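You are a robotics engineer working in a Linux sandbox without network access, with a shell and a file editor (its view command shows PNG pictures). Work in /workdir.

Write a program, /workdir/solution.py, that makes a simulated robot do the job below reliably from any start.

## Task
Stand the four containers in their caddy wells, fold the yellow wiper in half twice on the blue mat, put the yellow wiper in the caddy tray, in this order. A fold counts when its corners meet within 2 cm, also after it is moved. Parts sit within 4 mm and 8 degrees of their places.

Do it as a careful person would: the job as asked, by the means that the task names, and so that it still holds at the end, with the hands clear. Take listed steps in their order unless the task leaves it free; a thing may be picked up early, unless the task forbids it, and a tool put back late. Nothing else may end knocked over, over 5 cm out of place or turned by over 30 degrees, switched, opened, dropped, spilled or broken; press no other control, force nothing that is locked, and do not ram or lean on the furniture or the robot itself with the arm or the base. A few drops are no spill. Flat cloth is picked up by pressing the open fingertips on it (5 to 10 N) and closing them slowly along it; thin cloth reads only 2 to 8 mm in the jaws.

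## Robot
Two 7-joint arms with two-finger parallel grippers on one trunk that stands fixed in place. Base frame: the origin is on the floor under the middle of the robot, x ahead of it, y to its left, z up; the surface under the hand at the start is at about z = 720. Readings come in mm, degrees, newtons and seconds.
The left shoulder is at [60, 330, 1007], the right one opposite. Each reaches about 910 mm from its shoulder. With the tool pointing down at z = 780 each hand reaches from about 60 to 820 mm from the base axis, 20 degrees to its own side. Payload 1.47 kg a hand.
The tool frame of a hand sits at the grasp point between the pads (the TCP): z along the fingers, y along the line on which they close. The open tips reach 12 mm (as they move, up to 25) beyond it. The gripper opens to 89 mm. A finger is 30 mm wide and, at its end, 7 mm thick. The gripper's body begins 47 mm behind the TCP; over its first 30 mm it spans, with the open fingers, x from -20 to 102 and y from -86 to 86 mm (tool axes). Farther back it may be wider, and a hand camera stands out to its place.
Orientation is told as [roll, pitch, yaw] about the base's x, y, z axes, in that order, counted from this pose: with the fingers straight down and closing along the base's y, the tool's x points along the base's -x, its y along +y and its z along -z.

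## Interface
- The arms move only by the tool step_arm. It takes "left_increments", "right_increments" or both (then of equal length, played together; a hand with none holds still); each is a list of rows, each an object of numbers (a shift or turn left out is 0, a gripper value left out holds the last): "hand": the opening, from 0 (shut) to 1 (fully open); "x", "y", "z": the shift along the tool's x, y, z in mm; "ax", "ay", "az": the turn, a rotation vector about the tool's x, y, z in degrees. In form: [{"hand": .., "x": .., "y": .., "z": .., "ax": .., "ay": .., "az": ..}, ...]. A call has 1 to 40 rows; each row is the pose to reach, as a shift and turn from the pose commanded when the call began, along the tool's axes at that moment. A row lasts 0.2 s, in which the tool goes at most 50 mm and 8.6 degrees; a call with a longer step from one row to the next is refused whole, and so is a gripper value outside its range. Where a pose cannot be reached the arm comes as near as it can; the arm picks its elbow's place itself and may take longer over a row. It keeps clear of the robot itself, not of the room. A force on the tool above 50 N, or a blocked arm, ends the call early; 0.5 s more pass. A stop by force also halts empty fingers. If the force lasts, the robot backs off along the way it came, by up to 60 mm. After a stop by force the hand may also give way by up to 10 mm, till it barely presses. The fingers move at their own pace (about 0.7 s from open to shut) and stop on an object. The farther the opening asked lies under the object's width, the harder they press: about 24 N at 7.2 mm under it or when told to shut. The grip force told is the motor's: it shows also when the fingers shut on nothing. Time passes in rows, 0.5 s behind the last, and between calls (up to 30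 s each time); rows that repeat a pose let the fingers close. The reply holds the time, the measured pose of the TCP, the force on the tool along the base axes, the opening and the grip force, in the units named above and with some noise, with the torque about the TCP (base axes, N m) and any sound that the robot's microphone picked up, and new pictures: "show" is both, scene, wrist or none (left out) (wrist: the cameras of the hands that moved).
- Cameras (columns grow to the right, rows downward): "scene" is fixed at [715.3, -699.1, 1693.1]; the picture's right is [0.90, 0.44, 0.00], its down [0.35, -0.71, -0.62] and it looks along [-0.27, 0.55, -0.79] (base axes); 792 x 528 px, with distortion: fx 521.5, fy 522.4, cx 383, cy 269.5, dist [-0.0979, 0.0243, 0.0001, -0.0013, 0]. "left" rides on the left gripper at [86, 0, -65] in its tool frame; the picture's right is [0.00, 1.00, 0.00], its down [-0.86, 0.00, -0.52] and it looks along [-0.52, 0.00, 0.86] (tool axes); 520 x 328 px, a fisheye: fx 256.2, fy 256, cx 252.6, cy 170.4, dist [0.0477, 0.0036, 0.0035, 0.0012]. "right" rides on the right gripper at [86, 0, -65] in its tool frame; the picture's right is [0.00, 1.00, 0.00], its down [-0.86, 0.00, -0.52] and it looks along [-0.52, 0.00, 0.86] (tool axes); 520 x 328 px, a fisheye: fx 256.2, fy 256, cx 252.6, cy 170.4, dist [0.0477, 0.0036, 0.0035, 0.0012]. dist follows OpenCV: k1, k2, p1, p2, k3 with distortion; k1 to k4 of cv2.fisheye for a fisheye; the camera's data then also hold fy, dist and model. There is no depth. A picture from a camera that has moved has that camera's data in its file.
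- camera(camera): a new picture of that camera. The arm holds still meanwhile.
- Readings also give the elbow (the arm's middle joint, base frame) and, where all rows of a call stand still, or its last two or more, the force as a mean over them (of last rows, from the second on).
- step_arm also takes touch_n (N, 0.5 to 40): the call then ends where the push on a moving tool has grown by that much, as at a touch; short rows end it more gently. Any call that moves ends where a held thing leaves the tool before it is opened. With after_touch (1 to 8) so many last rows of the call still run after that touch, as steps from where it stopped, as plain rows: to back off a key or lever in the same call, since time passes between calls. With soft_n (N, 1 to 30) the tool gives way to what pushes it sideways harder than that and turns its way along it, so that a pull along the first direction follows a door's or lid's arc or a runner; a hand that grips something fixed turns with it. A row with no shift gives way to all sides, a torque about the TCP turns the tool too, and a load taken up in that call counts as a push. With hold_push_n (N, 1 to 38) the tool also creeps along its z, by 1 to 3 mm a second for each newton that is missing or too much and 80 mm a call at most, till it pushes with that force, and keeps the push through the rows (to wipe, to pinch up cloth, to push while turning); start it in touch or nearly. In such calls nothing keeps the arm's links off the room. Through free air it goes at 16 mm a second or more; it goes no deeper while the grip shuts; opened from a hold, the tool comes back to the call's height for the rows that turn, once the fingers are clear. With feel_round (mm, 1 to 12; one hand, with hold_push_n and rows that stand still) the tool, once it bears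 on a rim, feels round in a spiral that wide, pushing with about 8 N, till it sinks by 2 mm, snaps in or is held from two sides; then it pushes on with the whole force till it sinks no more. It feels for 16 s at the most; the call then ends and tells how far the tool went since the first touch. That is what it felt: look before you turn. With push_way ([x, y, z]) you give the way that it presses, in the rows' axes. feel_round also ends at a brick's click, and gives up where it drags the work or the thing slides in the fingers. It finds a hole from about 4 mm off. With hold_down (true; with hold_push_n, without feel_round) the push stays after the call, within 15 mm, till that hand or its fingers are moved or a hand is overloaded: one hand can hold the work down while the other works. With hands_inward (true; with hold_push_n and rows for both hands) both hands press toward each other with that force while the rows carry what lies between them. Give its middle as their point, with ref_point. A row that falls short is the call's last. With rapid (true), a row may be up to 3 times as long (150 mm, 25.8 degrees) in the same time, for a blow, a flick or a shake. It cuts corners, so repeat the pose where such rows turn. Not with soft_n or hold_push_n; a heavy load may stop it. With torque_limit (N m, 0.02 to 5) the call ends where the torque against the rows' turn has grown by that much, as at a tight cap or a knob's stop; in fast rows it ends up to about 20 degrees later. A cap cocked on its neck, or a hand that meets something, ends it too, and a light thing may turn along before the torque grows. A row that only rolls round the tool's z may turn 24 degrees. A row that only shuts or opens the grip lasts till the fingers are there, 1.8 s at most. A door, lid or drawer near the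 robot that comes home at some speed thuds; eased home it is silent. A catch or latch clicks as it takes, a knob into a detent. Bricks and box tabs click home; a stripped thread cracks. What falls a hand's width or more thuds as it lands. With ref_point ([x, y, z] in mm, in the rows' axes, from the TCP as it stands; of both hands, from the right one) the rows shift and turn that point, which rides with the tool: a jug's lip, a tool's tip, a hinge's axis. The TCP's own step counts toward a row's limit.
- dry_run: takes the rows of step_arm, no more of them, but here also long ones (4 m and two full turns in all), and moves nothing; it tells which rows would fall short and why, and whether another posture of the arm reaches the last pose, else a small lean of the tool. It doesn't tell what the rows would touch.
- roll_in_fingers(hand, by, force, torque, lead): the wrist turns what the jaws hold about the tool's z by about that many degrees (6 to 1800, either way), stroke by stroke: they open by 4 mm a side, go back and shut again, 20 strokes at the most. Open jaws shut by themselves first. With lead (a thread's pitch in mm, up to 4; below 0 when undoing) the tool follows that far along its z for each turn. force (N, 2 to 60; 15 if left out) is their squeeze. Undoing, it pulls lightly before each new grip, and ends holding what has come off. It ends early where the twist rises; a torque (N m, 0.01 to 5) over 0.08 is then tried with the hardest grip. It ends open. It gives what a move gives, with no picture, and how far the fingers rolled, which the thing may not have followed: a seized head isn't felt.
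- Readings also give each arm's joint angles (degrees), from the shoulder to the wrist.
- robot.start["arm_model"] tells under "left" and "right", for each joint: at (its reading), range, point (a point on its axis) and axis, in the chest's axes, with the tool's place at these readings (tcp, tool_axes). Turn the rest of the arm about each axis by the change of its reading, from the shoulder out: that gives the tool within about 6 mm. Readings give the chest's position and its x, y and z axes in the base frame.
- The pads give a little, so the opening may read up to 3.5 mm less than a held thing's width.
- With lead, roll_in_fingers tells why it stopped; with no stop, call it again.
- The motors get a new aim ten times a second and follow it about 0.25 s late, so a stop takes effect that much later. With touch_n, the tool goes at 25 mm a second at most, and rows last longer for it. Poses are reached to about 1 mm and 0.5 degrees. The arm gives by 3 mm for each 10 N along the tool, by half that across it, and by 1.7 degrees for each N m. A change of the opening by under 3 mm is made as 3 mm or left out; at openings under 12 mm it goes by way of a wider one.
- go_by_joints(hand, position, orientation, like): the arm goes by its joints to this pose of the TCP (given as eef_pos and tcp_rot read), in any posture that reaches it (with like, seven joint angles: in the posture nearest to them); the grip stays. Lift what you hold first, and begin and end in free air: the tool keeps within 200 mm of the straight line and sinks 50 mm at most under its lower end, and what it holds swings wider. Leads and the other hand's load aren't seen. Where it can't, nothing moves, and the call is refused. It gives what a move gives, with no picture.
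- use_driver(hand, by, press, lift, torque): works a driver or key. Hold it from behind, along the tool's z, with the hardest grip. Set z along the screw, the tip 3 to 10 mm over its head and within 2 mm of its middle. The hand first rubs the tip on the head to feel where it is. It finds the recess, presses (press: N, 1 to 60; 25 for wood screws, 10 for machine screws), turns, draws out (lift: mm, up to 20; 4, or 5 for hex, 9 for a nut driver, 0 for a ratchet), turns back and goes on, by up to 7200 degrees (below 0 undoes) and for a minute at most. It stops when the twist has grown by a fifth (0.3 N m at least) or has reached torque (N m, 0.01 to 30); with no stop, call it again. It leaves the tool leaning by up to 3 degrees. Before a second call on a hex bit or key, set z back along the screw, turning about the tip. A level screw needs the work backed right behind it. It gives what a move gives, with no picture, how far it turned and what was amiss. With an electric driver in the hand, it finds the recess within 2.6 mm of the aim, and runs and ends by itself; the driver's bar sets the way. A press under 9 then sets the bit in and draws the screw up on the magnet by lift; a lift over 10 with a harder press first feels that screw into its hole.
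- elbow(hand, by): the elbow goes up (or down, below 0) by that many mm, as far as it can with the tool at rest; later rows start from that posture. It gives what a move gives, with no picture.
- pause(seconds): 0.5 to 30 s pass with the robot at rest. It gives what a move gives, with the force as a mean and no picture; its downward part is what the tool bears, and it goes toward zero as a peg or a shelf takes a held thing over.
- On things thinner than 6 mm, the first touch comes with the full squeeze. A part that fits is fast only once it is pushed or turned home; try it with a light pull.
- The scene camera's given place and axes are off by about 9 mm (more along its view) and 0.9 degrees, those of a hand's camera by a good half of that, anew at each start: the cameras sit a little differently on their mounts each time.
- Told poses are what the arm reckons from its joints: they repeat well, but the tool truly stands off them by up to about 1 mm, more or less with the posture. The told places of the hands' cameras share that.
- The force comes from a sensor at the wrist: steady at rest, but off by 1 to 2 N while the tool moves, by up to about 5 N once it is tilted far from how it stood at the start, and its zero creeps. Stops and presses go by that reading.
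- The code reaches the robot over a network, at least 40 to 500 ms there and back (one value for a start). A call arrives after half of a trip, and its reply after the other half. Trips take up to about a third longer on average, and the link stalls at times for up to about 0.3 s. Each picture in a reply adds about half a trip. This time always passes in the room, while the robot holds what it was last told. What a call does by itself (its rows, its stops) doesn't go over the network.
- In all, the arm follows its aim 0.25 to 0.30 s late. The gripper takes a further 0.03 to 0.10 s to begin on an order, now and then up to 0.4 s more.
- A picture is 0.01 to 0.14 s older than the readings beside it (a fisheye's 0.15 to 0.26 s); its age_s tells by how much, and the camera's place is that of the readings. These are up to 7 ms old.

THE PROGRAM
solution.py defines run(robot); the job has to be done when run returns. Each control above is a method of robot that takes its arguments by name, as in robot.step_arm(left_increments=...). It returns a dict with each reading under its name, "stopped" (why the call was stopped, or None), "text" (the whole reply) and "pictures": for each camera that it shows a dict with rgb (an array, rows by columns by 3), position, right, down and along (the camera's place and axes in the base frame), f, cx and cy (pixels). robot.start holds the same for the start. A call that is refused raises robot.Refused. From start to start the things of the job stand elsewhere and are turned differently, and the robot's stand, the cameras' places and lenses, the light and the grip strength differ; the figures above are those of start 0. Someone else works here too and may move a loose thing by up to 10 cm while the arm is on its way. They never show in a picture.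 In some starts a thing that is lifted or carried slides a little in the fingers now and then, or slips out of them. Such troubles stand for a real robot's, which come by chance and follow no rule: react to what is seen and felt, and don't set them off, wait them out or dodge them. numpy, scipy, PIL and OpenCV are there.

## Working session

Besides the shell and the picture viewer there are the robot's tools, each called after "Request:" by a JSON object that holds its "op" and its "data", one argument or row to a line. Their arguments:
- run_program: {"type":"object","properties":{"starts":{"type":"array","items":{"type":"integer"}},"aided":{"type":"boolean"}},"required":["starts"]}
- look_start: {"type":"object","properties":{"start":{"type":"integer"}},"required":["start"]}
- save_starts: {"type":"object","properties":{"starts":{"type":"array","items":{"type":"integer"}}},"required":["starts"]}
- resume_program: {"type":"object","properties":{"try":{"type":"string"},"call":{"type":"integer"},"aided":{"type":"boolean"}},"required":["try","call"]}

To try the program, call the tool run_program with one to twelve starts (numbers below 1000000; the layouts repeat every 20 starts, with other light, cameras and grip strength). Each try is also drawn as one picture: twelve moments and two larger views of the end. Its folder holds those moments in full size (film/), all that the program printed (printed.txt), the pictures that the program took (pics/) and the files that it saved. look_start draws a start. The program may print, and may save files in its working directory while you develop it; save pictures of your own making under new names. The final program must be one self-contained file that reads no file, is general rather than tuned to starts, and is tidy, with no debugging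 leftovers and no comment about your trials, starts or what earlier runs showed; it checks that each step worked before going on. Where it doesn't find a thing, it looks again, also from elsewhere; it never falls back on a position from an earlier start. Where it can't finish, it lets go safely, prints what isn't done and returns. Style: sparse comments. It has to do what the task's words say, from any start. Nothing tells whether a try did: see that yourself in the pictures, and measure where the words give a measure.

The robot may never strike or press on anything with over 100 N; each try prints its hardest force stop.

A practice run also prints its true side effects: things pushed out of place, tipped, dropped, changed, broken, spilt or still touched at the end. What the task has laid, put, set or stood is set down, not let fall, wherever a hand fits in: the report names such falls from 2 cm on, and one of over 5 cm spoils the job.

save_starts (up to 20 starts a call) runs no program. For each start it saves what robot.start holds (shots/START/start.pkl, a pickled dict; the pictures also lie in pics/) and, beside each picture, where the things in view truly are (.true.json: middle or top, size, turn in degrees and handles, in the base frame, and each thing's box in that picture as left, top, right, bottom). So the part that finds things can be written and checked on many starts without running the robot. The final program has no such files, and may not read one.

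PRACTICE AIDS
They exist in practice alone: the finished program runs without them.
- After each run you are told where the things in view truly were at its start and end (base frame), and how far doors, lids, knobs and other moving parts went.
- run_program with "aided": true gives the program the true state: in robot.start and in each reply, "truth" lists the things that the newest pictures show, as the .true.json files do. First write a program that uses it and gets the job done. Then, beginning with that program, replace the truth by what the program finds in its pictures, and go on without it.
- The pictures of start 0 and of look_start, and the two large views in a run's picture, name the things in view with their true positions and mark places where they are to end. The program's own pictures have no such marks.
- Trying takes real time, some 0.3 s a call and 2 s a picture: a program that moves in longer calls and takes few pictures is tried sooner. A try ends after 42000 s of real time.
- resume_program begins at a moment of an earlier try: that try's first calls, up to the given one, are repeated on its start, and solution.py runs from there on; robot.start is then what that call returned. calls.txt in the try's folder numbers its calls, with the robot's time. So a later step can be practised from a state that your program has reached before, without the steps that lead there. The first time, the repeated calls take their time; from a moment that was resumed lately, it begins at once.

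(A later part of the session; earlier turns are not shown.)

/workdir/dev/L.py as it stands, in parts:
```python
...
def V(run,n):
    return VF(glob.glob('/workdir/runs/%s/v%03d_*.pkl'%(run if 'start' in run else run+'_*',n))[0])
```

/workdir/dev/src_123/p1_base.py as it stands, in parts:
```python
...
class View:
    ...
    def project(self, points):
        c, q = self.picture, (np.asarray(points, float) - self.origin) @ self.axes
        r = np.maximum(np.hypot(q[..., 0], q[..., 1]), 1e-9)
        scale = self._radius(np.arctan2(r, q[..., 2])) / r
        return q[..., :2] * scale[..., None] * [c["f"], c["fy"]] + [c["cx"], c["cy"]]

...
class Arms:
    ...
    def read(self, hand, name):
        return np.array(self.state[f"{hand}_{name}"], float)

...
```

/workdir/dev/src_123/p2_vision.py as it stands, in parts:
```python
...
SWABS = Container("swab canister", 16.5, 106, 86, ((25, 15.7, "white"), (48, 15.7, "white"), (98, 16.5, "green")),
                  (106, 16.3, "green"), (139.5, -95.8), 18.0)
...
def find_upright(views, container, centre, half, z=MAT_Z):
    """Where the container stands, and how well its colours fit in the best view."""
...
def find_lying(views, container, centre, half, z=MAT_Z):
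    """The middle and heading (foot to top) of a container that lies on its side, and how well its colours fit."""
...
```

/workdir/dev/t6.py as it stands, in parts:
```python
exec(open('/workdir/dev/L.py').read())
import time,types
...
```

View /workdir/dev/m.png

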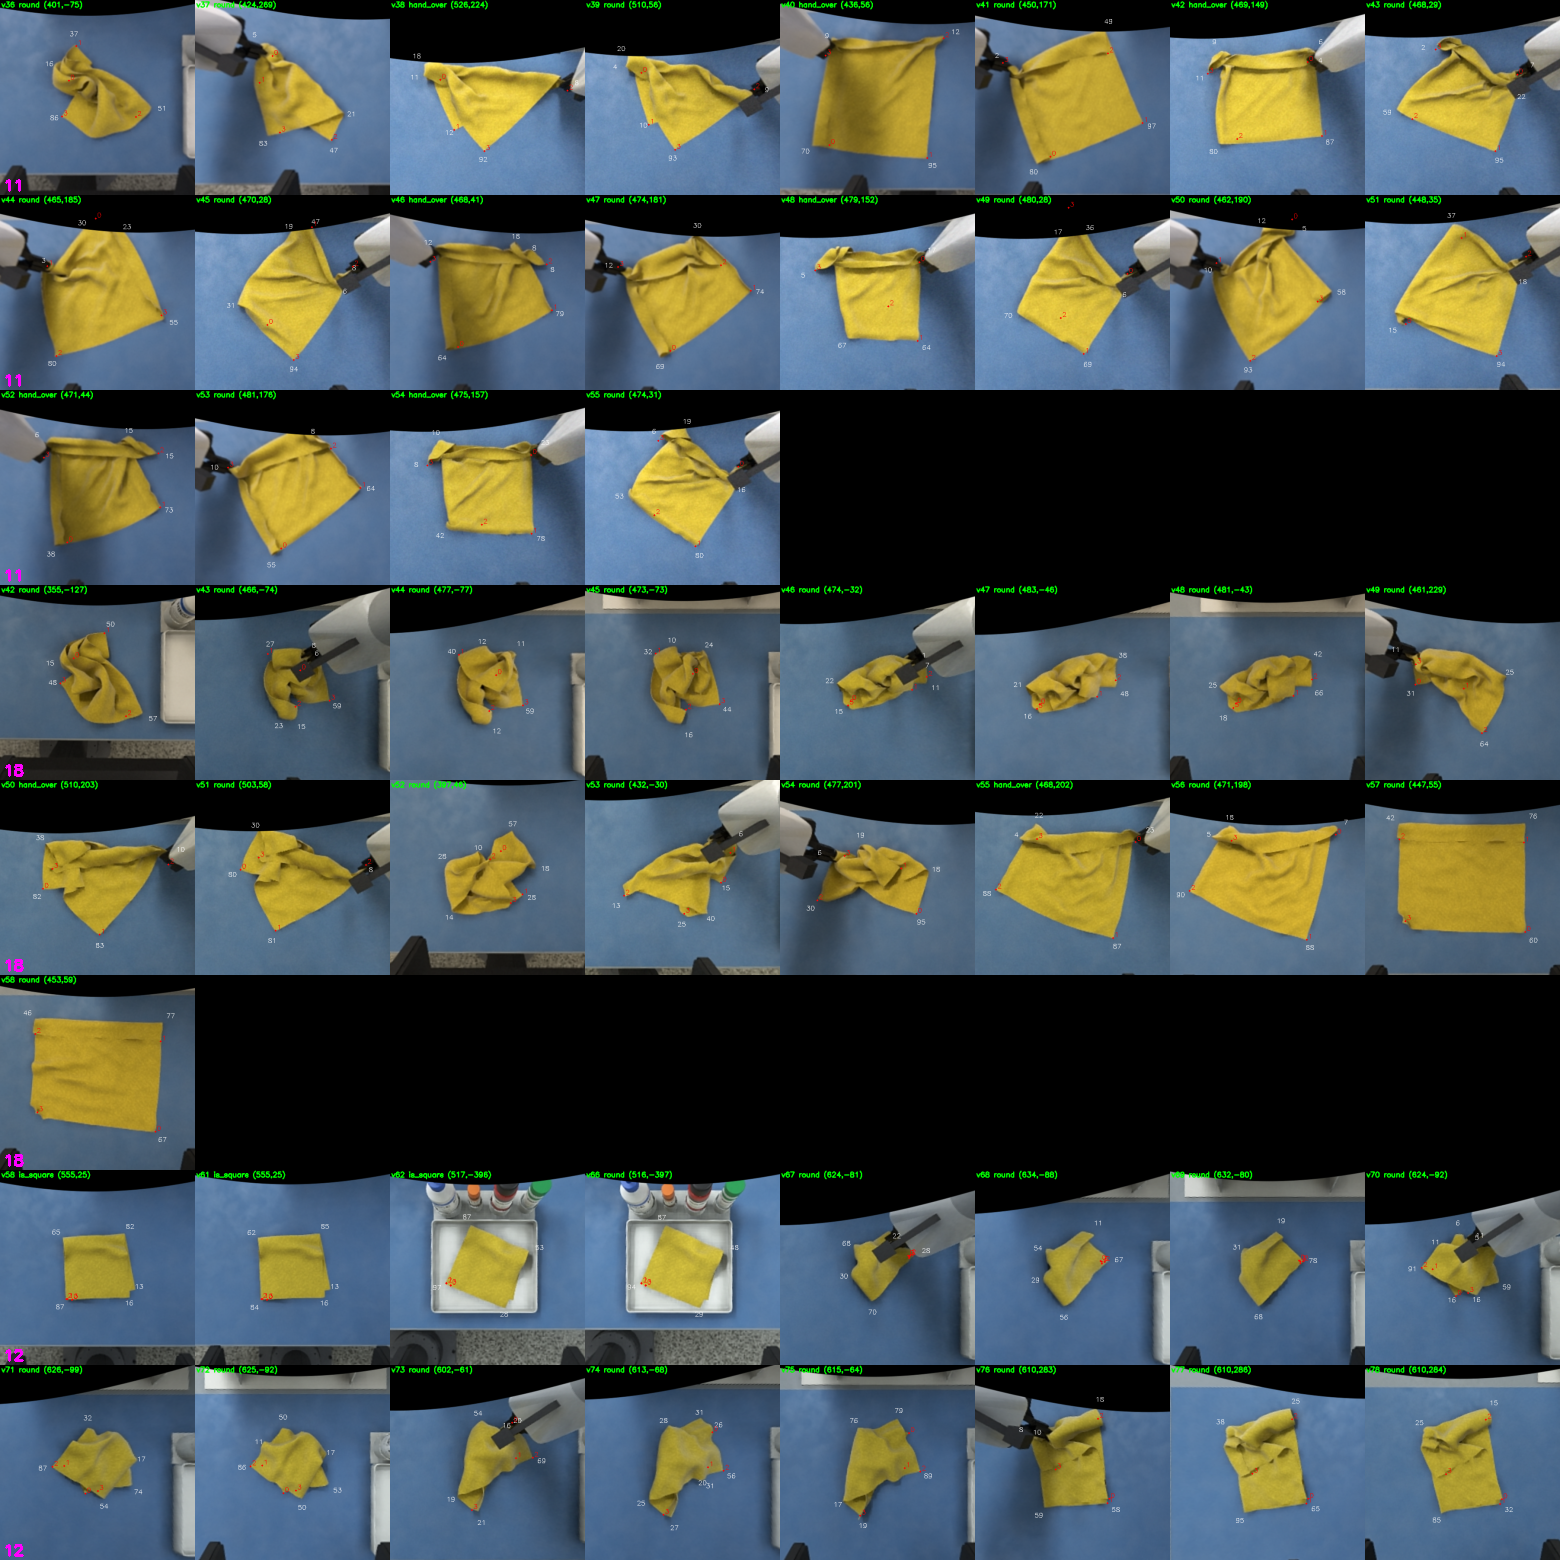

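```bash
cd /workdir; python3 dev/sum.py 127 | cut -c1-900
```

```text
== 4: seated 4 t243 near275
 | w4.3 | r q1.2 c2:2 w2.3 g282 | l q1.3 c1:2 w2.3 g252 | m290/280/266 w6.4,2.9 | m293/293/294 FLAT t423
 w2.3,2.3 strip flaw 2.6 [[150,0,1],[147,0,3],[-149,1,9],[-149,0,3]] 84 w9.9 pinched v52 [[117,69,1],[111,68,3],[-114,69,9],[-113,68,3]]
  P [185.  140.5] d 131.18 true ([[-33,13,21,-1],[-29,-50,-25,104],[1,4,9,5]],155) REDO 501.30
 | w2.9 | !(the wiper cannot be taken where it lies 552.50) | w3.2 | r q0.8 c1:4 w2.3 g282 | l q1.3 c0:1 w3.2 g237 | r q0.7 c2:24 w2.9 g380 | RESULT timeup
== 6: seated 4 t194 near225
 | w2.5 | l q1.3 c0:102 w3.2 g242 | r q0.9 c2:3 w2.9 g327 | l q1.3 c1:1 w2.2 g250 | r q1.2 c0:28 w10.8 g271 | m291/273/259 w2.9,2.5 | m290/290/290 FLAT t462
 w2.5,2.5 strip flaw 2.9 [[-142,-2,15],[145,2,13],[145,-1,10],[-148,2,1]] 84 w4.3 pinched v53 [[-103,59,14],[115,65,14],[116,61,11],[-113,64,1]]
  P [148. 146.] d 139.15 true ([[-9,4,2,4],[-6,-1,3,3],[21,1,2,8]],24)
  M v56 fan 5.74 curl 7.24 true ([[-9,4,2,4],[-6,-1,3,3],[21,1,2,8]],24)
  P [147.5 146. ] d 139.08 true ([[-9,4,2,4],[-6,-1,3,3],[21,1,2,8]],24) w4.3
  P [144.  142.5] d 119.77 true ([[-8,3,3,2],[-5,0,1,3],[23,5,6,11]],22)
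  M v61 fan 5.63 curl 8.91 true ([[-8,3,3,2],[-5,0,1,3],[23,5,6,11]],22) PASSED 1 REDO 599.50
 | RESULT timeup
== 9: <stopped in row 9 (right hand): the held thing left the tool; the commanded pose is now the measured on> !(the rinse bottle slipped ) seated 4 t204 near274
 | w2.3 | r q1.2 c0:2 w4.0 g264 | l q0.8 c3:2 w3.6 g248 | m291/274/281 w2.3,4.3 | m289/290/292 FLAT t388
 w2.3,2.3 strip flaw 2.6 [[-148,-1,3],[-148,1,1],[149,0,1],[146,0,3]] 76 w4.3 pinched v49 [[-112,72,3],[-112,73,1],[136,38,1],[126,38,3]]
  P [151.  147.5] d 135.19 true ([[6,5,3,-14],[-15,-16,22,9],[5,1,1,1]],38)
  M v52 fan 38.01 curl 1.64 true ([[6,5,3,-14],[-15,-16,22,9],[5,1,1,1]],38) REDO 476.70
 | w5.6 | r q0.6 c3:45 w6.8 g258 | l q0.4 c0:63 w7.6 g258 | r q0.5 c3:21 w6.5 g261 | l q0.8 c0:3 w2.9 g280 | r q1.2 c2:3 w3.2 g385 | RESULT timeup
== 10: <stopped in row 8 (right hand): the held thing left the tool; the commanded pose is now the measured on> !(a move ended early (stopped in row 8 (right hand): the held ) <stopped in row 5 (right hand): the held thing left the tool; the commanded pose is now the measured on> !(a move ended early (stopped in row 5 (right hand): the held ) seated 4 t306 near274
 | w8.1 | r q1.3 c2:2 w2.2 g315 | l q1.2 c1:2 w2.2 g239 | m289/263/250 w2.2,2.2 | m290/290/290 FLAT t474
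 w2.2,2.2 strip flaw 2.5 [[148,0,1],[148,-1,3],[-147,1,6],[-150,0,1]] 84 w4.4 pinched v60 [[117,69,1],[106,68,3],[-113,70,7],[-115,68,1]]
  P [145. 149.] d 136.25 true ([[3,-8,3,3],[5,-19,5,8],[1,2,8,2]],29)
  M v63 fan 30.37 curl 5.10 true ([[3,-8,3,3],[5,-19,5,8],[1,2,8,2]],29) REDO 559.50
 | w2.2 | r q1.1 c0:2 w3.0 g350 | l q1.3 c1:0 w1.9 !(the wiper slipped out 666.30) | w8.1 | !(the wiper cannot be taken where it lies 725.60) | w6.7 | RESULT timeup
== 11: seated 4 t167 near224
 | w6.6 | r q0.8 c2:3 w2.4 g276 | l q1.3 c3:3 w2.4 g252 | r q1.2 c0:35 w3.5 g239 | l q1.3 c1:0 w2.4 g195 | r q1.2 c2:2 w2.4 g220 | l q1.3 c3:2 w2.4 g249 | r q1.0 c0:24 w3.5 g254 | l q1.1 c1:3 w2.4 g217 | r q1.3 c2:1 w2.4 g212 | l q1.3 c3:1 w2.4 g246 | r q0.9 c0:24 w3.1 g251 | l q1.2 c1:4 w6.3 g215 | RESULT timeup
== 12: seated 4 t260 near374
 | w4.7 | r q1.2 c1:2 w2.5 g284 | l q1.3 c0:2 w2.5 g251 | m291/284/275 FLAT t395
 w2.5,2.5 strip flaw 2.1 [[150,1,1],[-148,0,1],[-149,-2,4],[147,1,3]] 84 w4.3 pinched v57 [[110,66,1],[-101,73,1],[-103,71,4],[107,66,3]]
  P [144. 151.] d 138.43 true ([[-3,2,4,-4],[5,-4,-6,5],[2,1,7,1]],15)
  M v60 fan 2.82 curl 4.95 true ([[-3,2,4,-4],[5,-4,-6,5],[2,1,7,1]],15)
  P [143.5 151. ] d 138.56 true ([[-3,2,4,-4],[5,-4,-6,5],[2,1,7,1]],15) w3.1
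  P [144.5 149. ] d 112.29 true ([[-3,3,4,-4],[5,-5,-4,4],[6,6,10,5]],12)
  M v65 fan 3.82 curl 2.96 true ([[-3,3,4,-4],[5,-5,-4,4],[6,6,10,5]],12) PASSED 1 REDO 524.90
 | w8.4 | !(the wiper cannot be taken where it lies 562.60) | w4.3 | !(the wiper cannot be taken where it lies 614.80) | w11.2 | !(the wiper cannot be taken where it lies 662.90) | w2.5 | !(the wiper cannot be taken where it lies 717.10) | w8.1 | RESULT timeup
== 13: <stopped in row 2 (left hand): the held thing left the tool; the commanded pose is now the measured one> !(the swab canister did not go into its well ) !(the swab canister is not in the fingers ) !(the swab canister is not in the fingers ) !(the swab canister is not in the fingers ) !(the swab canister cannot be taken where it lies ) !(the swab canister cannot be taken where it lies ) !(the swab canister is not in the fingers ) !(the swab canister is not in the fingers ) !(the swab canister cannot be taken where it lies ) seated 3 t378 near424
 RESULT False 381.70
== 14: seated 4 t226 near224
 | w2.6 | r q1.2 c1:2 w2.6 g355 | l q1.3 c0:1 w2.6 g256 | m290/284/282 FLAT t361
 w2.6,2.6 strip flaw 3.0 [[150,-2,1],[-148,1,1],[-147,0,3],[146,1,3]] 84 w6.1 pinched v57 [[111,61,2],[-107,62,1],[-107,62,7],[107,64,2]]
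  P [148.5 149. ] d 134.56 true ([[0,1,1,-2],[2,1,-3,1],[2,4,11,1]],11)
  M v60 fan 2.85 curl 5.57 true ([[0,1,1,-2],[2,1,-3,1],[2,4,11,1]],11)
  P [148.5 149. ] d 134.63 true ([[0,1,1,-2],[2,1,-3,1],[2,4,11,1]],11) w3.8
  P [145. 146.] d 118.03 true ([[1,1,-1,0],[2,2,-3,-1],[6,8,13,5]],9)
  M v65 fan 5.81 curl 5.10 true ([[1,1,-1,0],[2,2,-3,-1],[6,8,13,5]],9) PASSED 1 REDO 492.80
 | w4.5 | l q1.3 c0:1 w2.6 g338 | r q0.9 c2:2 w2.6 g385 | l q1.1 c1:2 w2.6 g249 | m292/257/193 w6.1,5.8 | m293/290/292 FLAT t699
 w2.6,2.6 strip flaw 2.6 [[149,0,4],[147,-2,6],[-146,1,11],[-149,1,3]] 76 w4.8 pinched v74 [[120,74,4],[114,71,6],[-101,80,6],[-107,77,3]]
  P [146.5 153.5] d 134.47 true ([[5,2,-3,-4],[-6,-2,2,6],[4,2,6,5]],15)
  M v77 fan 2.82 curl 1.25 true ([[5,2,-3,-4],[-6,-2,2,6],[4,2,6,5]],15)
  P [146.5 153.5] d 134.53 true ([[5,2,-3,-4],[-6,-2,2,6],[4,2,6,5]],15) w4.8
  P [142.5 150.5] d 113.21 true ([[7,7,-7,-6],[-6,-6,4,8],[12,10,11,10]],19)
  M v82 fan 3.84 curl 6.17 true ([[7,7,-7,-6],[-6,-6,4,8],[12,10,11,10]],19) PASSED 2 REDO 827.90
 | RESULT timeup
== 15: seated 4 t191 near275
 | w3.2 | l q1.2 c0:3 w3.2 g298 | r q1.3 c1:2 w2.4 g239 | l q1.3 c2:3 w2.4 g241 | m288/247/222 w2.4,8.0 | m291/290/290 FLAT t394
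 w2.4,2.4 strip flaw 3.9 [[-150,-4,1],[-143,-1,15],[149,2,5],[144,3,1]] 76 w3.6 pinched v51 [[-123,65,1],[-109,69,15],[122,70,6],[117,72,1]]
  P [172.5 146. ] d 131.94 true ([[10,-7,-1,-2],[23,-6,-10,-6],[1,18,1,4]],38) REDO 464.20
 | w6.9 | r q1.1 c3:26 w6.9 g253 | l q0.3 c0:4 w5.6 g264 | l q0.2 c1:60 w8.8 g253 | r q0.8 c2:3 w5.2 g263 | l q0.3 c0:1 w4.1 g257 | l q0.7 c1:101 w9.9 g307 | RESULT timeup
== 16: seated 4 t231 near224
 | w10.8 | r q1.3 c1:2 w2.3 g310 | l q1.3 c0:2 w2.8 g247 | m290/282/275 FLAT t370
 w2.3,2.3 strip flaw 3.0 [[148,0,1],[-148,2,1],[-147,-2,3],[146,0,4]] 84 w7.6 pinched v50 [[111,68,1],[-94,87,1],[-93,86,3],[108,68,4]]
  P [133.5 153.5] d 122.30 true ([[-5,7,7,-10],[12,-12,-12,12],[2,1,2,1]],29)
  M v53 fan 29.10 curl -8.10 true ([[-5,7,7,-10],[12,-12,-12,12],[2,1,2,1]],29) REDO 456.50
 | w5.3 | r q0.9 c3:145 w5.5 g233 | l q0.9 c2:2 w2.8 g281 | r q0.9 c0:2 w4.4 g257 | l q0.1 c2:8 w3.9 g248 | l q0.1 c2:6 w3.7 g251 | RESULT timeup
== 18: seated 4 t224 near224
 | w6.0 | !(the wiper cannot be taken where it lies 266.10) | w6.8 | !(the wiper cannot be taken where it lies 323.30) | w4.1 | r q1.0 c2:1 w2.4 g247 | l q1.2 c1:2 w1.2 <stopped in row 13 (left hand): the held thing left the tool; the commanded pose is now the measured on> !(the wiper slipped out 462.60) | w7.7 | l q0.8 c3:48 w8.8 g194 | r q1.3 c0:0 w2.7 g249 | m287/262/168 w3.2,2.4 | w0.0 | w2.7 | RESULT timeup
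== 19: <stopped in row 2 (left hand): the held thing left the tool; the commanded pose is now the measured one> !(a move ended early (stopped in row 2 (left hand): the held t) <stopped in row 10 (right hand): the held thing left the tool; the commanded pose is now the measured o> !(a move ended early (stopped in row 10 (right hand): the held) !(the lens fluid vial slipped ) !(the lens fluid vial cannot be taken where it lies ) <stopped in row 12 (right hand): the held thing left the tool; the commanded pose is now the measured o> !(a move ended early (stopped in row 12 (right hand): the held) seated 4 t471 near224
 | w3.7 | l q1.2 c2:4 w2.5 g252 | r q1.2 c1:2 w2.5 g249 | m289/279/267 w2.5,2.5 | m290/290/292 FLAT t654
 w2.5,5.3 strip flaw 7.1 [[-152,-6,1],[-144,0,2],[153,2,6],[142,3,1]] 76 w4.0 pinched v81 [[-118,58,1],[-107,65,2],[123,70,7],[113,71,1]]
  P [148.5 146. ] d 133.43 true ([[-2,-3,5,1],[13,-9,-4,1],[4,6,1,3]],22)
  M v84 fan 19.01 curl -0.93 true ([[-2,-3,5,1],[13,-9,-4,1],[4,6,1,3]],22) REDO 742.40
 | RESULT timeup
```

```bash
cd /workdir; cat dev/vb.py dev/vm.py dev/t7.py dev/L.py dev/cu.py dev/pick.py; python3 dev/pick.py 450 127_start11:46,52,53,51 127_start18:57,58
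```

```text
import sys,glob,pickle,cv2,numpy as np
ims=[]
for a in sys.argv[1:]:
    r,ns=a.split(':')
    run=sorted(glob.glob('/workdir/runs/'+r+('' if 'start' in r else '_*')))[0]
    for n in ns.split(','):
        f=glob.glob(run+'/v%03d_*.pkl'%int(n))
        if not f: continue
        f=f[0]
        im=cv2.resize(pickle.load(open(f,'rb'))[0]['rgb'][...,::-1],(780,492),interpolation=cv2.INTER_CUBIC)
        cv2.putText(im,r+' '+f.split('/')[-1][:-4],(3,14),0,.5,(0,0,255),1); ims.append(im)
c=min(2,len(ims))
while len(ims)%c: ims.append(ims[0]*0)
cv2.imwrite('/workdir/dev/m.png',np.vstack([np.hstack(ims[i:i+c]) for i in range(0,len(ims),c)]))
import sys,glob,pickle,cv2,numpy as np
# vm.py run:n,n run:n ...
ims=[]
for a in sys.argv[1:]:
    r,ns=a.split(':')
    run=sorted(glob.glob('/workdir/runs/'+r+('' if 'start' in r else '_*')))[0]
    for n in ns.split(','):
        f=glob.glob(run+'/v%03d_*.pkl'%int(n))
        if not f: continue
        f=f[0]
        im=cv2.resize(pickle.load(open(f,'rb'))[0]['rgb'][...,::-1],(390,246),interpolation=cv2.INTER_AREA)
        cv2.putText(im,r+' '+f.split('/')[-1][:-4],(3,14),0,.5,(0,0,255),1); ims.append(im)
c=min(4,len(ims))
while len(ims)%c: ims.append(ims[0]*0)
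cv2.imwrite('/workdir/dev/m.png',np.vstack([np.hstack(ims[i:i+c]) for i in range(0,len(ims),c)]))
import sys,glob,pickle,os
for f in ('p1_base','p2_vision'): exec(open('/workdir/src/%s.py'%f).read())
def note(*a): pass
np.set_printoptions(precision=1,suppress=True,linewidth=200)
def load(r,n):
    p,m,t=pickle.load(open(glob.glob('/workdir/runs/%s/v%03d_*.pkl'%(r,n))[0],'rb'))
    return View(p,m), np.array([x for x in t if x['name']=='yellow wiper'][0]['own_corners'])
if __name__=='__main__':
  for a in sys.argv[1:]:
    r,ns=a.split(':')
    for n in ns.split(','):
        v,C=load(r,int(n)); o=Outline(v,C[:,:2].mean(0),200)
        mid,turn,size=o.rectangle()
        loc=turned(o.points-mid,-turn); d=(np.abs(loc)-size/2).max(1)
        cs=np.array([[1,1],[-1,1],[-1,-1],[1,-1]])*size/2
        print(r,n,size,'out %.1f in %.1f'%(d.max(),-d.min()),'corner miss',norm(loc[:,None]-cs).min(0),'true',np.sort(norm(C[:,None]-C)[np.triu_indices(4,1)])[:2])
import pickle,sys,time,glob
for f in sorted(glob.glob('/workdir/src/p*.py')): exec(open(f).read())
np.set_printoptions(precision=2,suppress=True,linewidth=170)
def note(*a): pass
def VF(f):
    p,m,t=pickle.load(open(f,'rb'))
    return View(p,m),{x['name']:x for x in (t or [])}
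def V(run,n):
    return VF(glob.glob('/workdir/runs/%s/v%03d_*.pkl'%(run if 'start' in run else run+'_*',n))[0])
import sys,glob,pickle,cv2,numpy as np,os
os.chdir('/workdir/dev'); sys.path.insert(0,'/workdir')
exec(open('/workdir/src/p1_base.py').read()); exec(open('/workdir/src/p2_vision.py').read())
ims=[]
for a in sys.argv[1:]:
    r,ns=a.split(':')
    run=sorted(glob.glob('/workdir/runs/'+r+('' if 'start' in r else '_*')))[0]
    for n in ns.split(','):
        p,m,t=pickle.load(open(glob.glob(run+'/v%03d_*.pkl'%int(n))[0],'rb'))
        v=View(p,m); C=np.array([x for x in t if x['name']=='yellow wiper'][0]['own_corners'])
        uv=v.project(C); c=uv.mean(0).astype(int); H=52; S=2.5
        im=cv2.getRectSubPix(np.ascontiguousarray(p['rgb'][...,::-1]),(2*H,2*H),(float(c[0])-.5,float(c[1])-.5))
        im=cv2.resize(im,None,fx=S,fy=S,interpolation=cv2.INTER_CUBIC)
        for i,q in enumerate(uv):
            q=tuple(((q-c+H+.5)*S).astype(int).tolist()); cv2.circle(im,q,1,(0,0,255),-1)
        cv2.putText(im,'%s v%s %d'%(r[-7:],n,norm(C[:,None]-C).max()),(3,14),0,.5,(0,0,255),1); ims.append(im)
c=min(6,len(ims))
while len(ims)%c: ims.append(ims[0]*0)
cv2.imwrite('/workdir/dev/m.png',np.vstack([np.hstack(ims[i:i+c]) for i in range(0,len(ims),c)]))
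import sys,cv2,numpy as np
S=int(sys.argv[1]); ims=[]
for a in sys.argv[2:]:
    r,ns=a.split(':')
    for n in ns.split(','):
        im=cv2.resize(cv2.imread('/workdir/runs/%s/c%03d.png'%(r,int(n))),(S,S),interpolation=cv2.INTER_AREA)
        cv2.putText(im,r,(3,S-5),0,.5,(255,0,255),2); ims.append(im)
n=1560//S
rows=[np.hstack((ims[i:i+n]+[ims[0]*0]*n)[:n]) for i in range(0,len(ims),n)]
cv2.imwrite('/workdir/dev/m.png',np.vstack(rows))
```

View /workdir/dev/m.png

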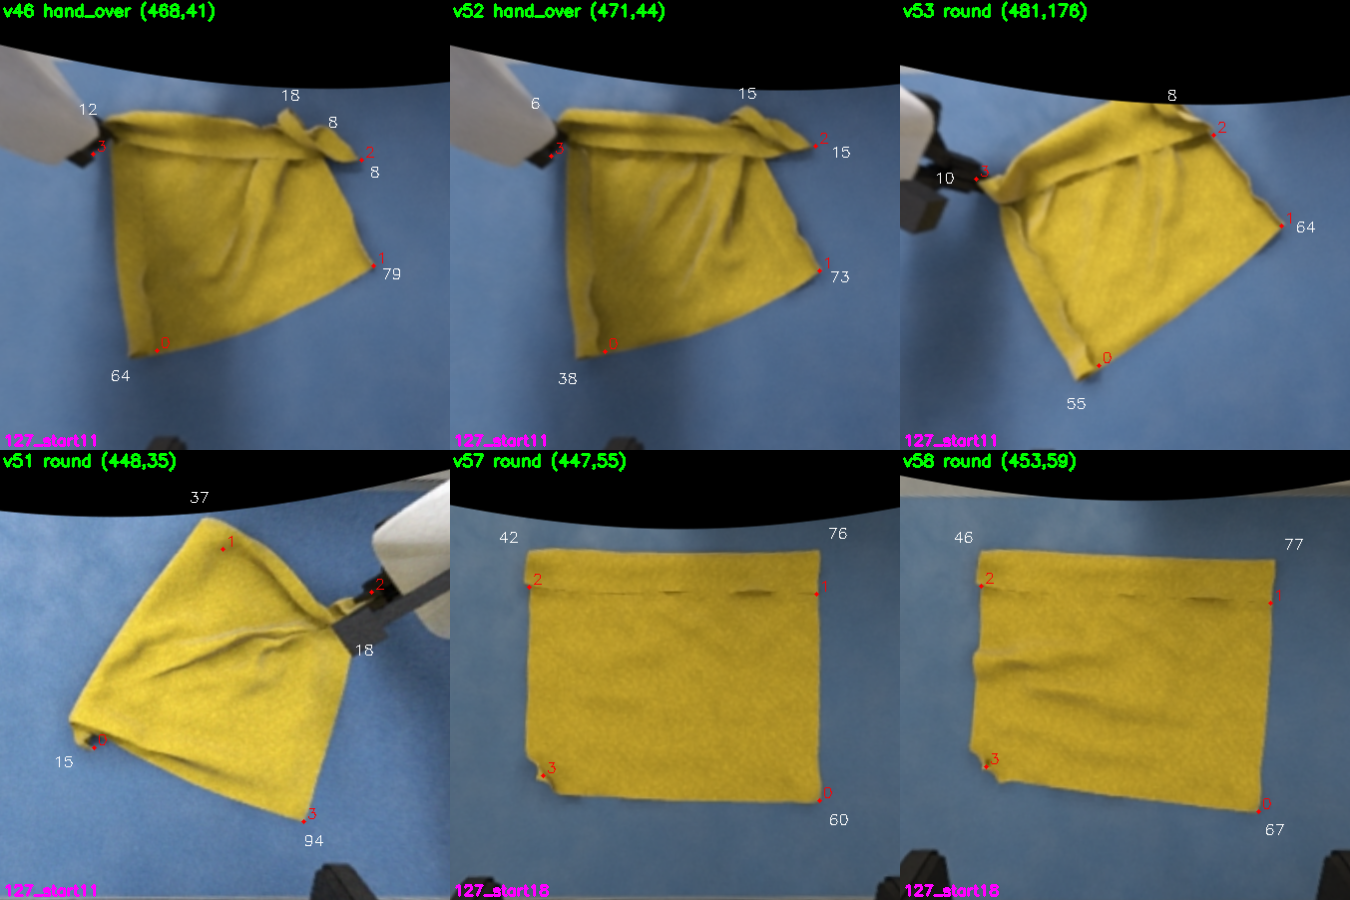

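```bash
cd /workdir; python3 dev/cu.py 127_start6:52,53,54,55,56,57,58,59,60,61 127_start14:59,60,63,64,65 127_start12:59,60,63,64,65 127_start14:80,81,82; grep -n "" runs/127_start13/log.txt | sed -n 20,110p | cut -c1-220
```

```text
20:  near lens fluid vial [525.9 189. ] 0.89 ('v16', [0.9, -1.0]) yaw 180.00 gap 46.73
21:  grip left 22.90 22.1 [-0.3  0.3  2.7]
22:  route [[526.0, 188.0, 819.0, 180.0, 0.0, 0.0], [518.0, 177.0, 819.0, 180.0, 0.0, 0.0], [510.0, 165.0, 819.0, 180.0, 0.0, 0.0]]
23:  sag 0
24:  set True 0.30 [-0.2 -0.3  0.3]
25:  see rinse bottle [429.4 230.3] 0.14 ('v19', [-111.6, -93.7])
26:  over lens fluid vial [507.5 165.1] 0.87 ('v19', [-0.5, 0.1])
27:  near lens fluid vial [507.2 165.8] 0.90 ('v20', [-0.8, 0.8]) yaw 270.00 gap 54.98
28:  grip right 22.90 21.6 [ 0.1  0.1 -0.5]
29:  route [[508.0, 165.0, 867.0, 270.0, 0.0, 0.0], [608.0, -78.0, 867.0, 270.0, 0.0, 0.0], [709.0, -320.0, 867.0, 270.0, 0.0, 0.0]]
30:  sag 0
31:  sag 0
32:  caddy [ 0.1 -0.2  0.2] 0.63
33:  down True [-0.2  0.5  0.2  0.1  0.5  0. ] [-0.1  0.1  0.1]
34:STAND rinse bottle 107.40
35:  see swab canister [659. 439.] 0.37 ('v25', [-6.0, 1.0])
36:  over rinse bottle [541.3 324.2] 0.98 ('v25', [0.3, 0.2])
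37:  near rinse bottle [541.5 323.9] 0.98 ('v26', [0.5, -0.1]) yaw 180.00 gap 100.00
38:  grip left 49.20 21.3 [-1.1 -0.4  3.2]
39:  route [[541.0, 324.0, 834.0, 180.0, 0.0, 0.0], [510.0, 260.0, 834.0, 180.0, 0.0, 0.0], [480.0, 195.0, 834.0, 180.0, 0.0, 0.0]]
40:  sag 0
41:  SHORT stopped in row 2 (left hand): the held thing left the tool; the commanded pose is now the measured one [[480, 195, 835, 180, 0, 0], [380, -480, 1021, 180, 0, 0]] t 127.60
42:  set True 19.10 [-0.8  0.1  1.2]
43:  over rinse bottle [479.  194.7] 0.98 ('v29', [-0.0, -0.3])
44:  near rinse bottle [479. 195.] 0.98 ('v30', [0.0, -0.0]) yaw 270.00 gap 100.00
45:  grip right 49.20 21.2 [ 0.2  0.1 -0.1]
46:  route [[479.0, 195.0, 882.0, 270.0, 0.0, 0.0], [594.0, -32.0, 882.0, 270.0, 0.0, 0.0], [709.0, -259.0, 882.0, 270.0, 0.0, 0.0]]
47:  sag 0
48:  sag 0
49:  caddy [-0.5 -0.1  0.2] 0.39
50:  down True [-0.6  0.   0.7  0.1  0.   0. ] [ 0.4  0.9 -2.3]
51:STAND swab canister 162.30
52:  over swab canister [665.5 437.7] 0.95 ('v35', [0.5, -0.3])
53:  near swab canister [665.8 437.7] 0.98 ('v36', [0.8, -0.3]) yaw 180.00 gap 100.00
54:  grip left 32.60 20.9 [ 0.  -0.1  0. ]
55:  route [[666.0, 437.0, 824.0, 180.0, 0.0, 0.0], [603.0, 294.0, 824.0, 180.0, 0.0, 0.0], [540.0, 150.0, 824.0, 180.0, 0.0, 0.0]]
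56:  sag 0
57:  set True -0.20 [ 0.2 -0.1  0.6]
58:  over swab canister [537.4 151. ] 0.95 ('v39', [0.4, 0.0])
59:  near swab canister [536.7 151.6] 0.98 ('v40', [-0.3, 0.6]) yaw 270.00 gap 100.00
60:  grip right 32.60 21.4 [-0.2  0.1 -0.3]
61:  route [[537.0, 151.0, 872.0, 270.0, 0.0, 0.0], [623.0, -142.0, 980.0, 270.0, 0.0, 0.0], [709.0, -436.0, 980.0, 270.0, 0.0, 0.0]]
62:  sag 0
63:  sag 6
64:  route [[709.0, -436.0, 854.0, 270.0, 0.0, 0.0], [660.0, -436.0, 854.0, 270.0, 0.0, 0.0], [480.0, -135.0, 854.0, 270.0, 0.0, 0.0]]
65:  sag 1
66:  set True 6.00 [-0.2  0.1  0.3]
67:TROUBLE the swab canister did not go into its well [ 379.9  550.1 1020.7  179.9    0.    -0.2] [ 479.7 -135.5  900.2  270.2    0.2    0.2] 228.70
68:  seated? swab canister [-5.9  6.3] 0.08
69:  lying? swab canister [ 425.8 -178. ] 30.00 0.99 ('v47', [-54.2, -43.0])
70:STAND swab canister 236.90
71:  lying? swab canister [ 424.8 -167. ] 24.00 0.99 ('v48', [-55.2, -32.0])
72:TROUBLE the swab canister is not in the fingers [ 379.8  550.2 1020.6  179.9    0.    -0.3] [ 425.3 -166.5  748.8  204.     0.5   -0.4] 246.30
73:  seated? swab canister [-16. -16.] 0.00
74:  lying? swab canister [ 426.8 -171. ] 21.00 1.00 ('v50', [-53.2, -36.0])
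75:STAND swab canister 259.00
76:  lying? swab canister [ 424.8 -168. ] 31.00 1.00 ('v51', [-55.2, -33.0])
77:TROUBLE the swab canister is not in the fingers [ 379.8  550.3 1020.6  179.9    0.1   -0.3] [ 425.5 -167.4  749.2  210.7    0.5    0.1] 268.40
78:  seated? swab canister [-16. -16.] 0.00
79:  lying? swab canister [ 426.8 -171. ] 22.00 1.00 ('v53', [-53.2, -36.0])
80:STAND swab canister 279.60
81:  lying? swab canister [ 424.8 -173. ] 33.00 0.99 ('v54', [-55.2, -38.0])
82:TROUBLE the swab canister is not in the fingers [ 379.7  550.3 1020.6  179.9    0.1   -0.2] [ 426.5 -172.7  750.3  213.     0.5    0.4] 289.10
83:  seated? swab canister [17.5 11.2] 0.01
84:  lying? swab canister [ 420.8 -179. ] 47.00 0.97 ('v56', [-59.2, -44.0])
85:STAND swab canister 299.10
86:  lying? swab canister [ 421.8 -168. ] 9.00 1.00 ('v57', [-58.2, -33.0])
87:  lying? swab canister [ 422.8 -175. ] 45.00 0.96 ('v58', [-57.2, -40.0])
88:  lying? swab canister [ 426.8 -155. ] 18.00 1.00 ('v59', [-53.2, -20.0])
89:TROUBLE the swab canister cannot be taken where it lies [ 379.8  550.2 1020.6  179.9    0.1   -0.2] [ 422.2 -174.7  899.8  225.     0.     0.3] 306.20
90:  seated? swab canister [-16. -16.] 0.00
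91:  lying? swab canister [ 420.8 -179. ] 47.00 0.97 ('v61', [-59.2, -44.0])
92:STAND swab canister 313.20
93:  lying? swab canister [ 421.8 -168. ] 10.00 1.00 ('v62', [-58.2, -33.0])
94:  lying? swab canister [ 421.8 -174. ] 43.00 0.99 ('v63', [-58.2, -39.0])
95:  lying? swab canister [ 425.8 -169. ] 9.00 1.00 ('v64', [-54.2, -34.0])
96:TROUBLE the swab canister cannot be taken where it lies [ 379.8  550.2 1020.6  179.9    0.1   -0.2] [ 421.8 -173.7  900.   222.9    0.    -0.3] 320.40
97:  seated? swab canister [-16.4  21.4] 0.15
98:  lying? swab canister [ 425.8 -178. ] 31.00 0.99 ('v66', [-54.2, -43.0])
99:STAND swab canister 327.30
100:  lying? swab canister [ 421.8 -174. ] 30.00 0.99 ('v67', [-58.2, -39.0])
101:TROUBLE the swab canister is not in the fingers [ 379.8  550.3 1020.6  179.9    0.1   -0.2] [ 421.  -173.7  753.   209.8    0.3    0.3] 337.30
102:  seated? swab canister [-17.3  21.5] 0.15
103:  lying? swab canister [ 424.8 -173. ] 25.00 1.00 ('v69', [-55.2, -38.0])
104:STAND swab canister 346.10
105:  lying? swab canister [ 425.8 -167. ] 26.00 1.00 ('v70', [-54.2, -32.0])
106:TROUBLE the swab canister is not in the fingers [ 379.8  550.2 1020.6  179.9    0.1   -0.2] [ 426.5 -167.2  748.4  206.     0.4    0.1] 355.60
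107:  seated? swab canister [-16. -16.] 0.00
108:  lying? swab canister [ 429.8 -166. ] 3.00 1.00 ('v72', [-50.2, -31.0])
109:STAND swab canister 366.50
110:  lying? swab canister [424.8 -66. ] 294.00 0.98 ('v73', [-55.2, 69.0])
```

View /workdir/dev/m.png

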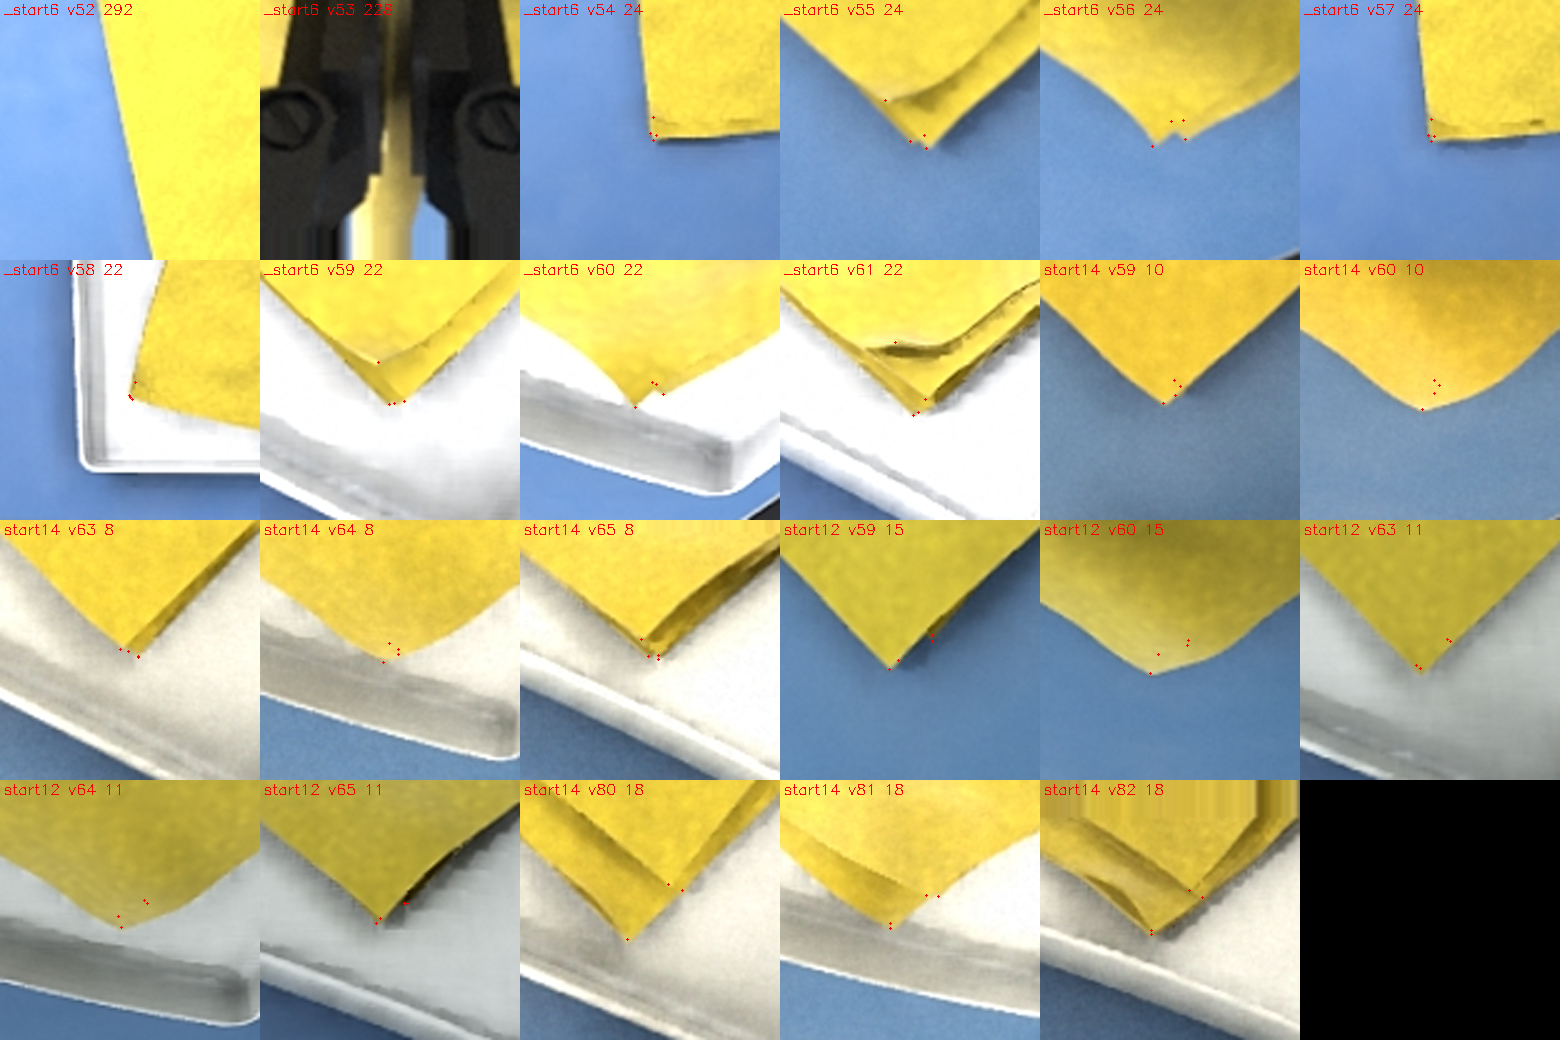

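```bash
cd /workdir; grep -H "MEASURE\|smooth" runs/*/log.txt | grep -v "^runs/127" | sed 's/runs\///; s/\/log.txt//; s/, /,/g' | cut -c1-170 | tail -70; python3 dev/vm.py 127_start13:46,47,48,49
```

```text
116_start14:  MEASURE v62 fan 20.35 curl 3.11 true ([[5,-2,-6,3],[2,14,2,-17],[7,3,12,1]],32)
116_start14:  MEASURE v64 fan 0.95 curl 10.94 true ([[4,-5,-3,4],[-2,12,-3,-7],[12,4,20,1]],22)
116_start14:  MEASURE v66 fan 24.61 curl 5.16 true ([[3,-4,-2,3],[-2,16,-4,-9],[7,1,10,1]],25)
116_start14:  MEASURE v68 fan 1.85 curl 11.94 true ([[4,-4,0,1],[2,9,-5,-6],[13,4,21,1]],22)
123_start1:  MEASURE v57 fan 26.24 curl 11.79 true ([[-1,-3,1,3],[9,-9,-12,12],[17,1,2,1]],26)
123_start14:  MEASURE v60 fan 81.93 curl -0.89 true ([[-13,-7,8,12],[42,37,-38,-41],[1,6,3,1]],88)
123_start14:  MEASURE v69 fan 23.67 curl -1.40 true ([[2,1,-4,0],[1,3,14,-18],[4,1,1,3]],33)
123_start19:  MEASURE v54 fan 18.55 curl 5.96 true ([[-4,1,3,0],[-11,11,7,-8],[1,2,9,7]],23)
123_start19:  MEASURE v63 fan 4.72 curl -1.66 true ([[21,23,-22,-22],[-24,-21,18,27],[1,1,3,4]],66)
123_start2:  MEASURE v70 fan 56.65 curl -3.06 true ([[3,5,-3,-5],[-21,-30,23,27],[4,1,5,4]],58)
123_start5:  MEASURE v76 fan 69.37 curl -0.20 true ([[-1,-5,4,3],[27,35,-33,-29],[5,1,1,2]],69)
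```

View /workdir/dev/m.png

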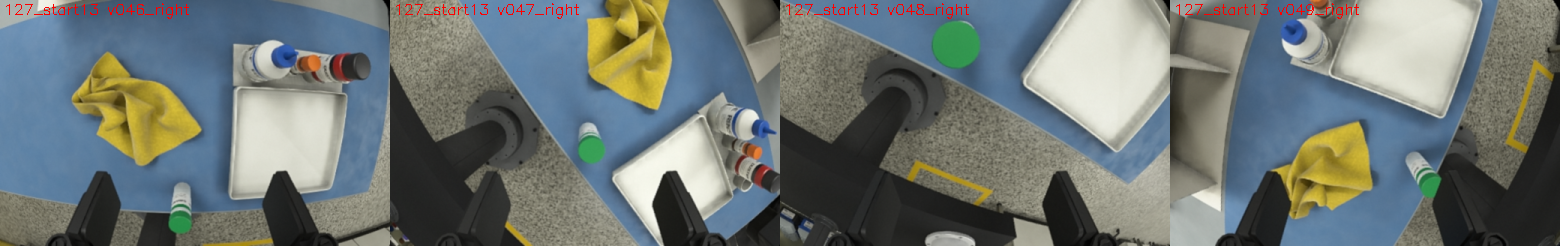

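```bash
cd /workdir; cat > dev/t8.py <<'E'
exec(open('/workdir/dev/L.py').read())
for n in (46,47,48,49,50,51):
    v,t=V('127_start13',n)
    print(n,find_upright([v],SWABS,[440,-160],110),find_lying([v],SWABS,[440,-160],110),find_lying([v],SWABS,[560,-160],110))
ims=[]
L=[('127_start4',52,155),('127_start6',53,24),('127_start9',49,38),('127_start10',60,29),('127_start12',57,15),('127_start14',57,11),('127_start14',74,15),('127_start15',51,38),('127_start16',50,29),('127_start19',81,22)]
for r,n,g in L:
    v,t=V(r,n); C=np.array(t['yellow wiper']['own_corners'])
    im=np.ascontiguousarray(v.rgb[...,::-1]).astype(np.uint8)
    for q in v.project(C): cv2.circle(im,tuple(q.astype(int).tolist()),2,(0,0,255),-1)
    cv2.putText(im,'%s %d'%(r,g),(3,16),0,.55,(0,0,255),2); ims.append(im)
while len(ims)%3: ims.append(ims[0]*0)
cv2.imwrite('/workdir/dev/m.png',np.vstack([np.hstack(ims[i:i+3]) for i in range(0,len(ims),3)]))
E
python3 dev/t8.py
```

```text
46 (array([ 481.06, -134.71]), np.float64(0.9567840168109306)) (array([ 415., -178.]), np.float64(65.0), np.float64(0.9771580547094345)) (array([ 467., -132.]), np.float64(169.0), np.float64(0.9949862360954285))
47 (array([ 480.44, -133.32]), np.float64(0.6675266979602061)) (array([ 431., -164.]), np.float64(7.0), np.float64(0.992747887969017)) (array([ 478., -217.]), np.float64(95.0), np.float64(0.9951381087303162))
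48 (array([ 479.55, -135.68]), np.float64(0.8559523394492039)) (array([ 425., -167.]), np.float64(24.0), np.float64(0.9946836084127426)) (array([ 479., -196.]), np.float64(93.0), np.float64(0.7494048327207565))
49 (array([ 487.12, -139.36]), np.float64(0.7277540174814371)) (array([423., -67.]), np.float64(283.0), np.float64(0.9796650111675262)) (array([ 469., -126.]), np.float64(141.0), np.float64(0.961989015340805))
50 (array([ 479.81, -133.59]), np.float64(0.7017484237342905)) (array([ 427., -163.]), np.float64(11.0), np.float64(0.9946517795324326)) (array([ 479., -216.]), np.float64(93.0), np.float64(0.9925672560930252))
51 (array([ 479.39, -135.78]), np.float64(0.7367862159581189)) (array([ 425., -168.]), np.float64(31.0), np.float64(0.9982648491859436)) (array([ 476., -197.]), np.float64(96.0), np.float64(0.7427587956190109))
```

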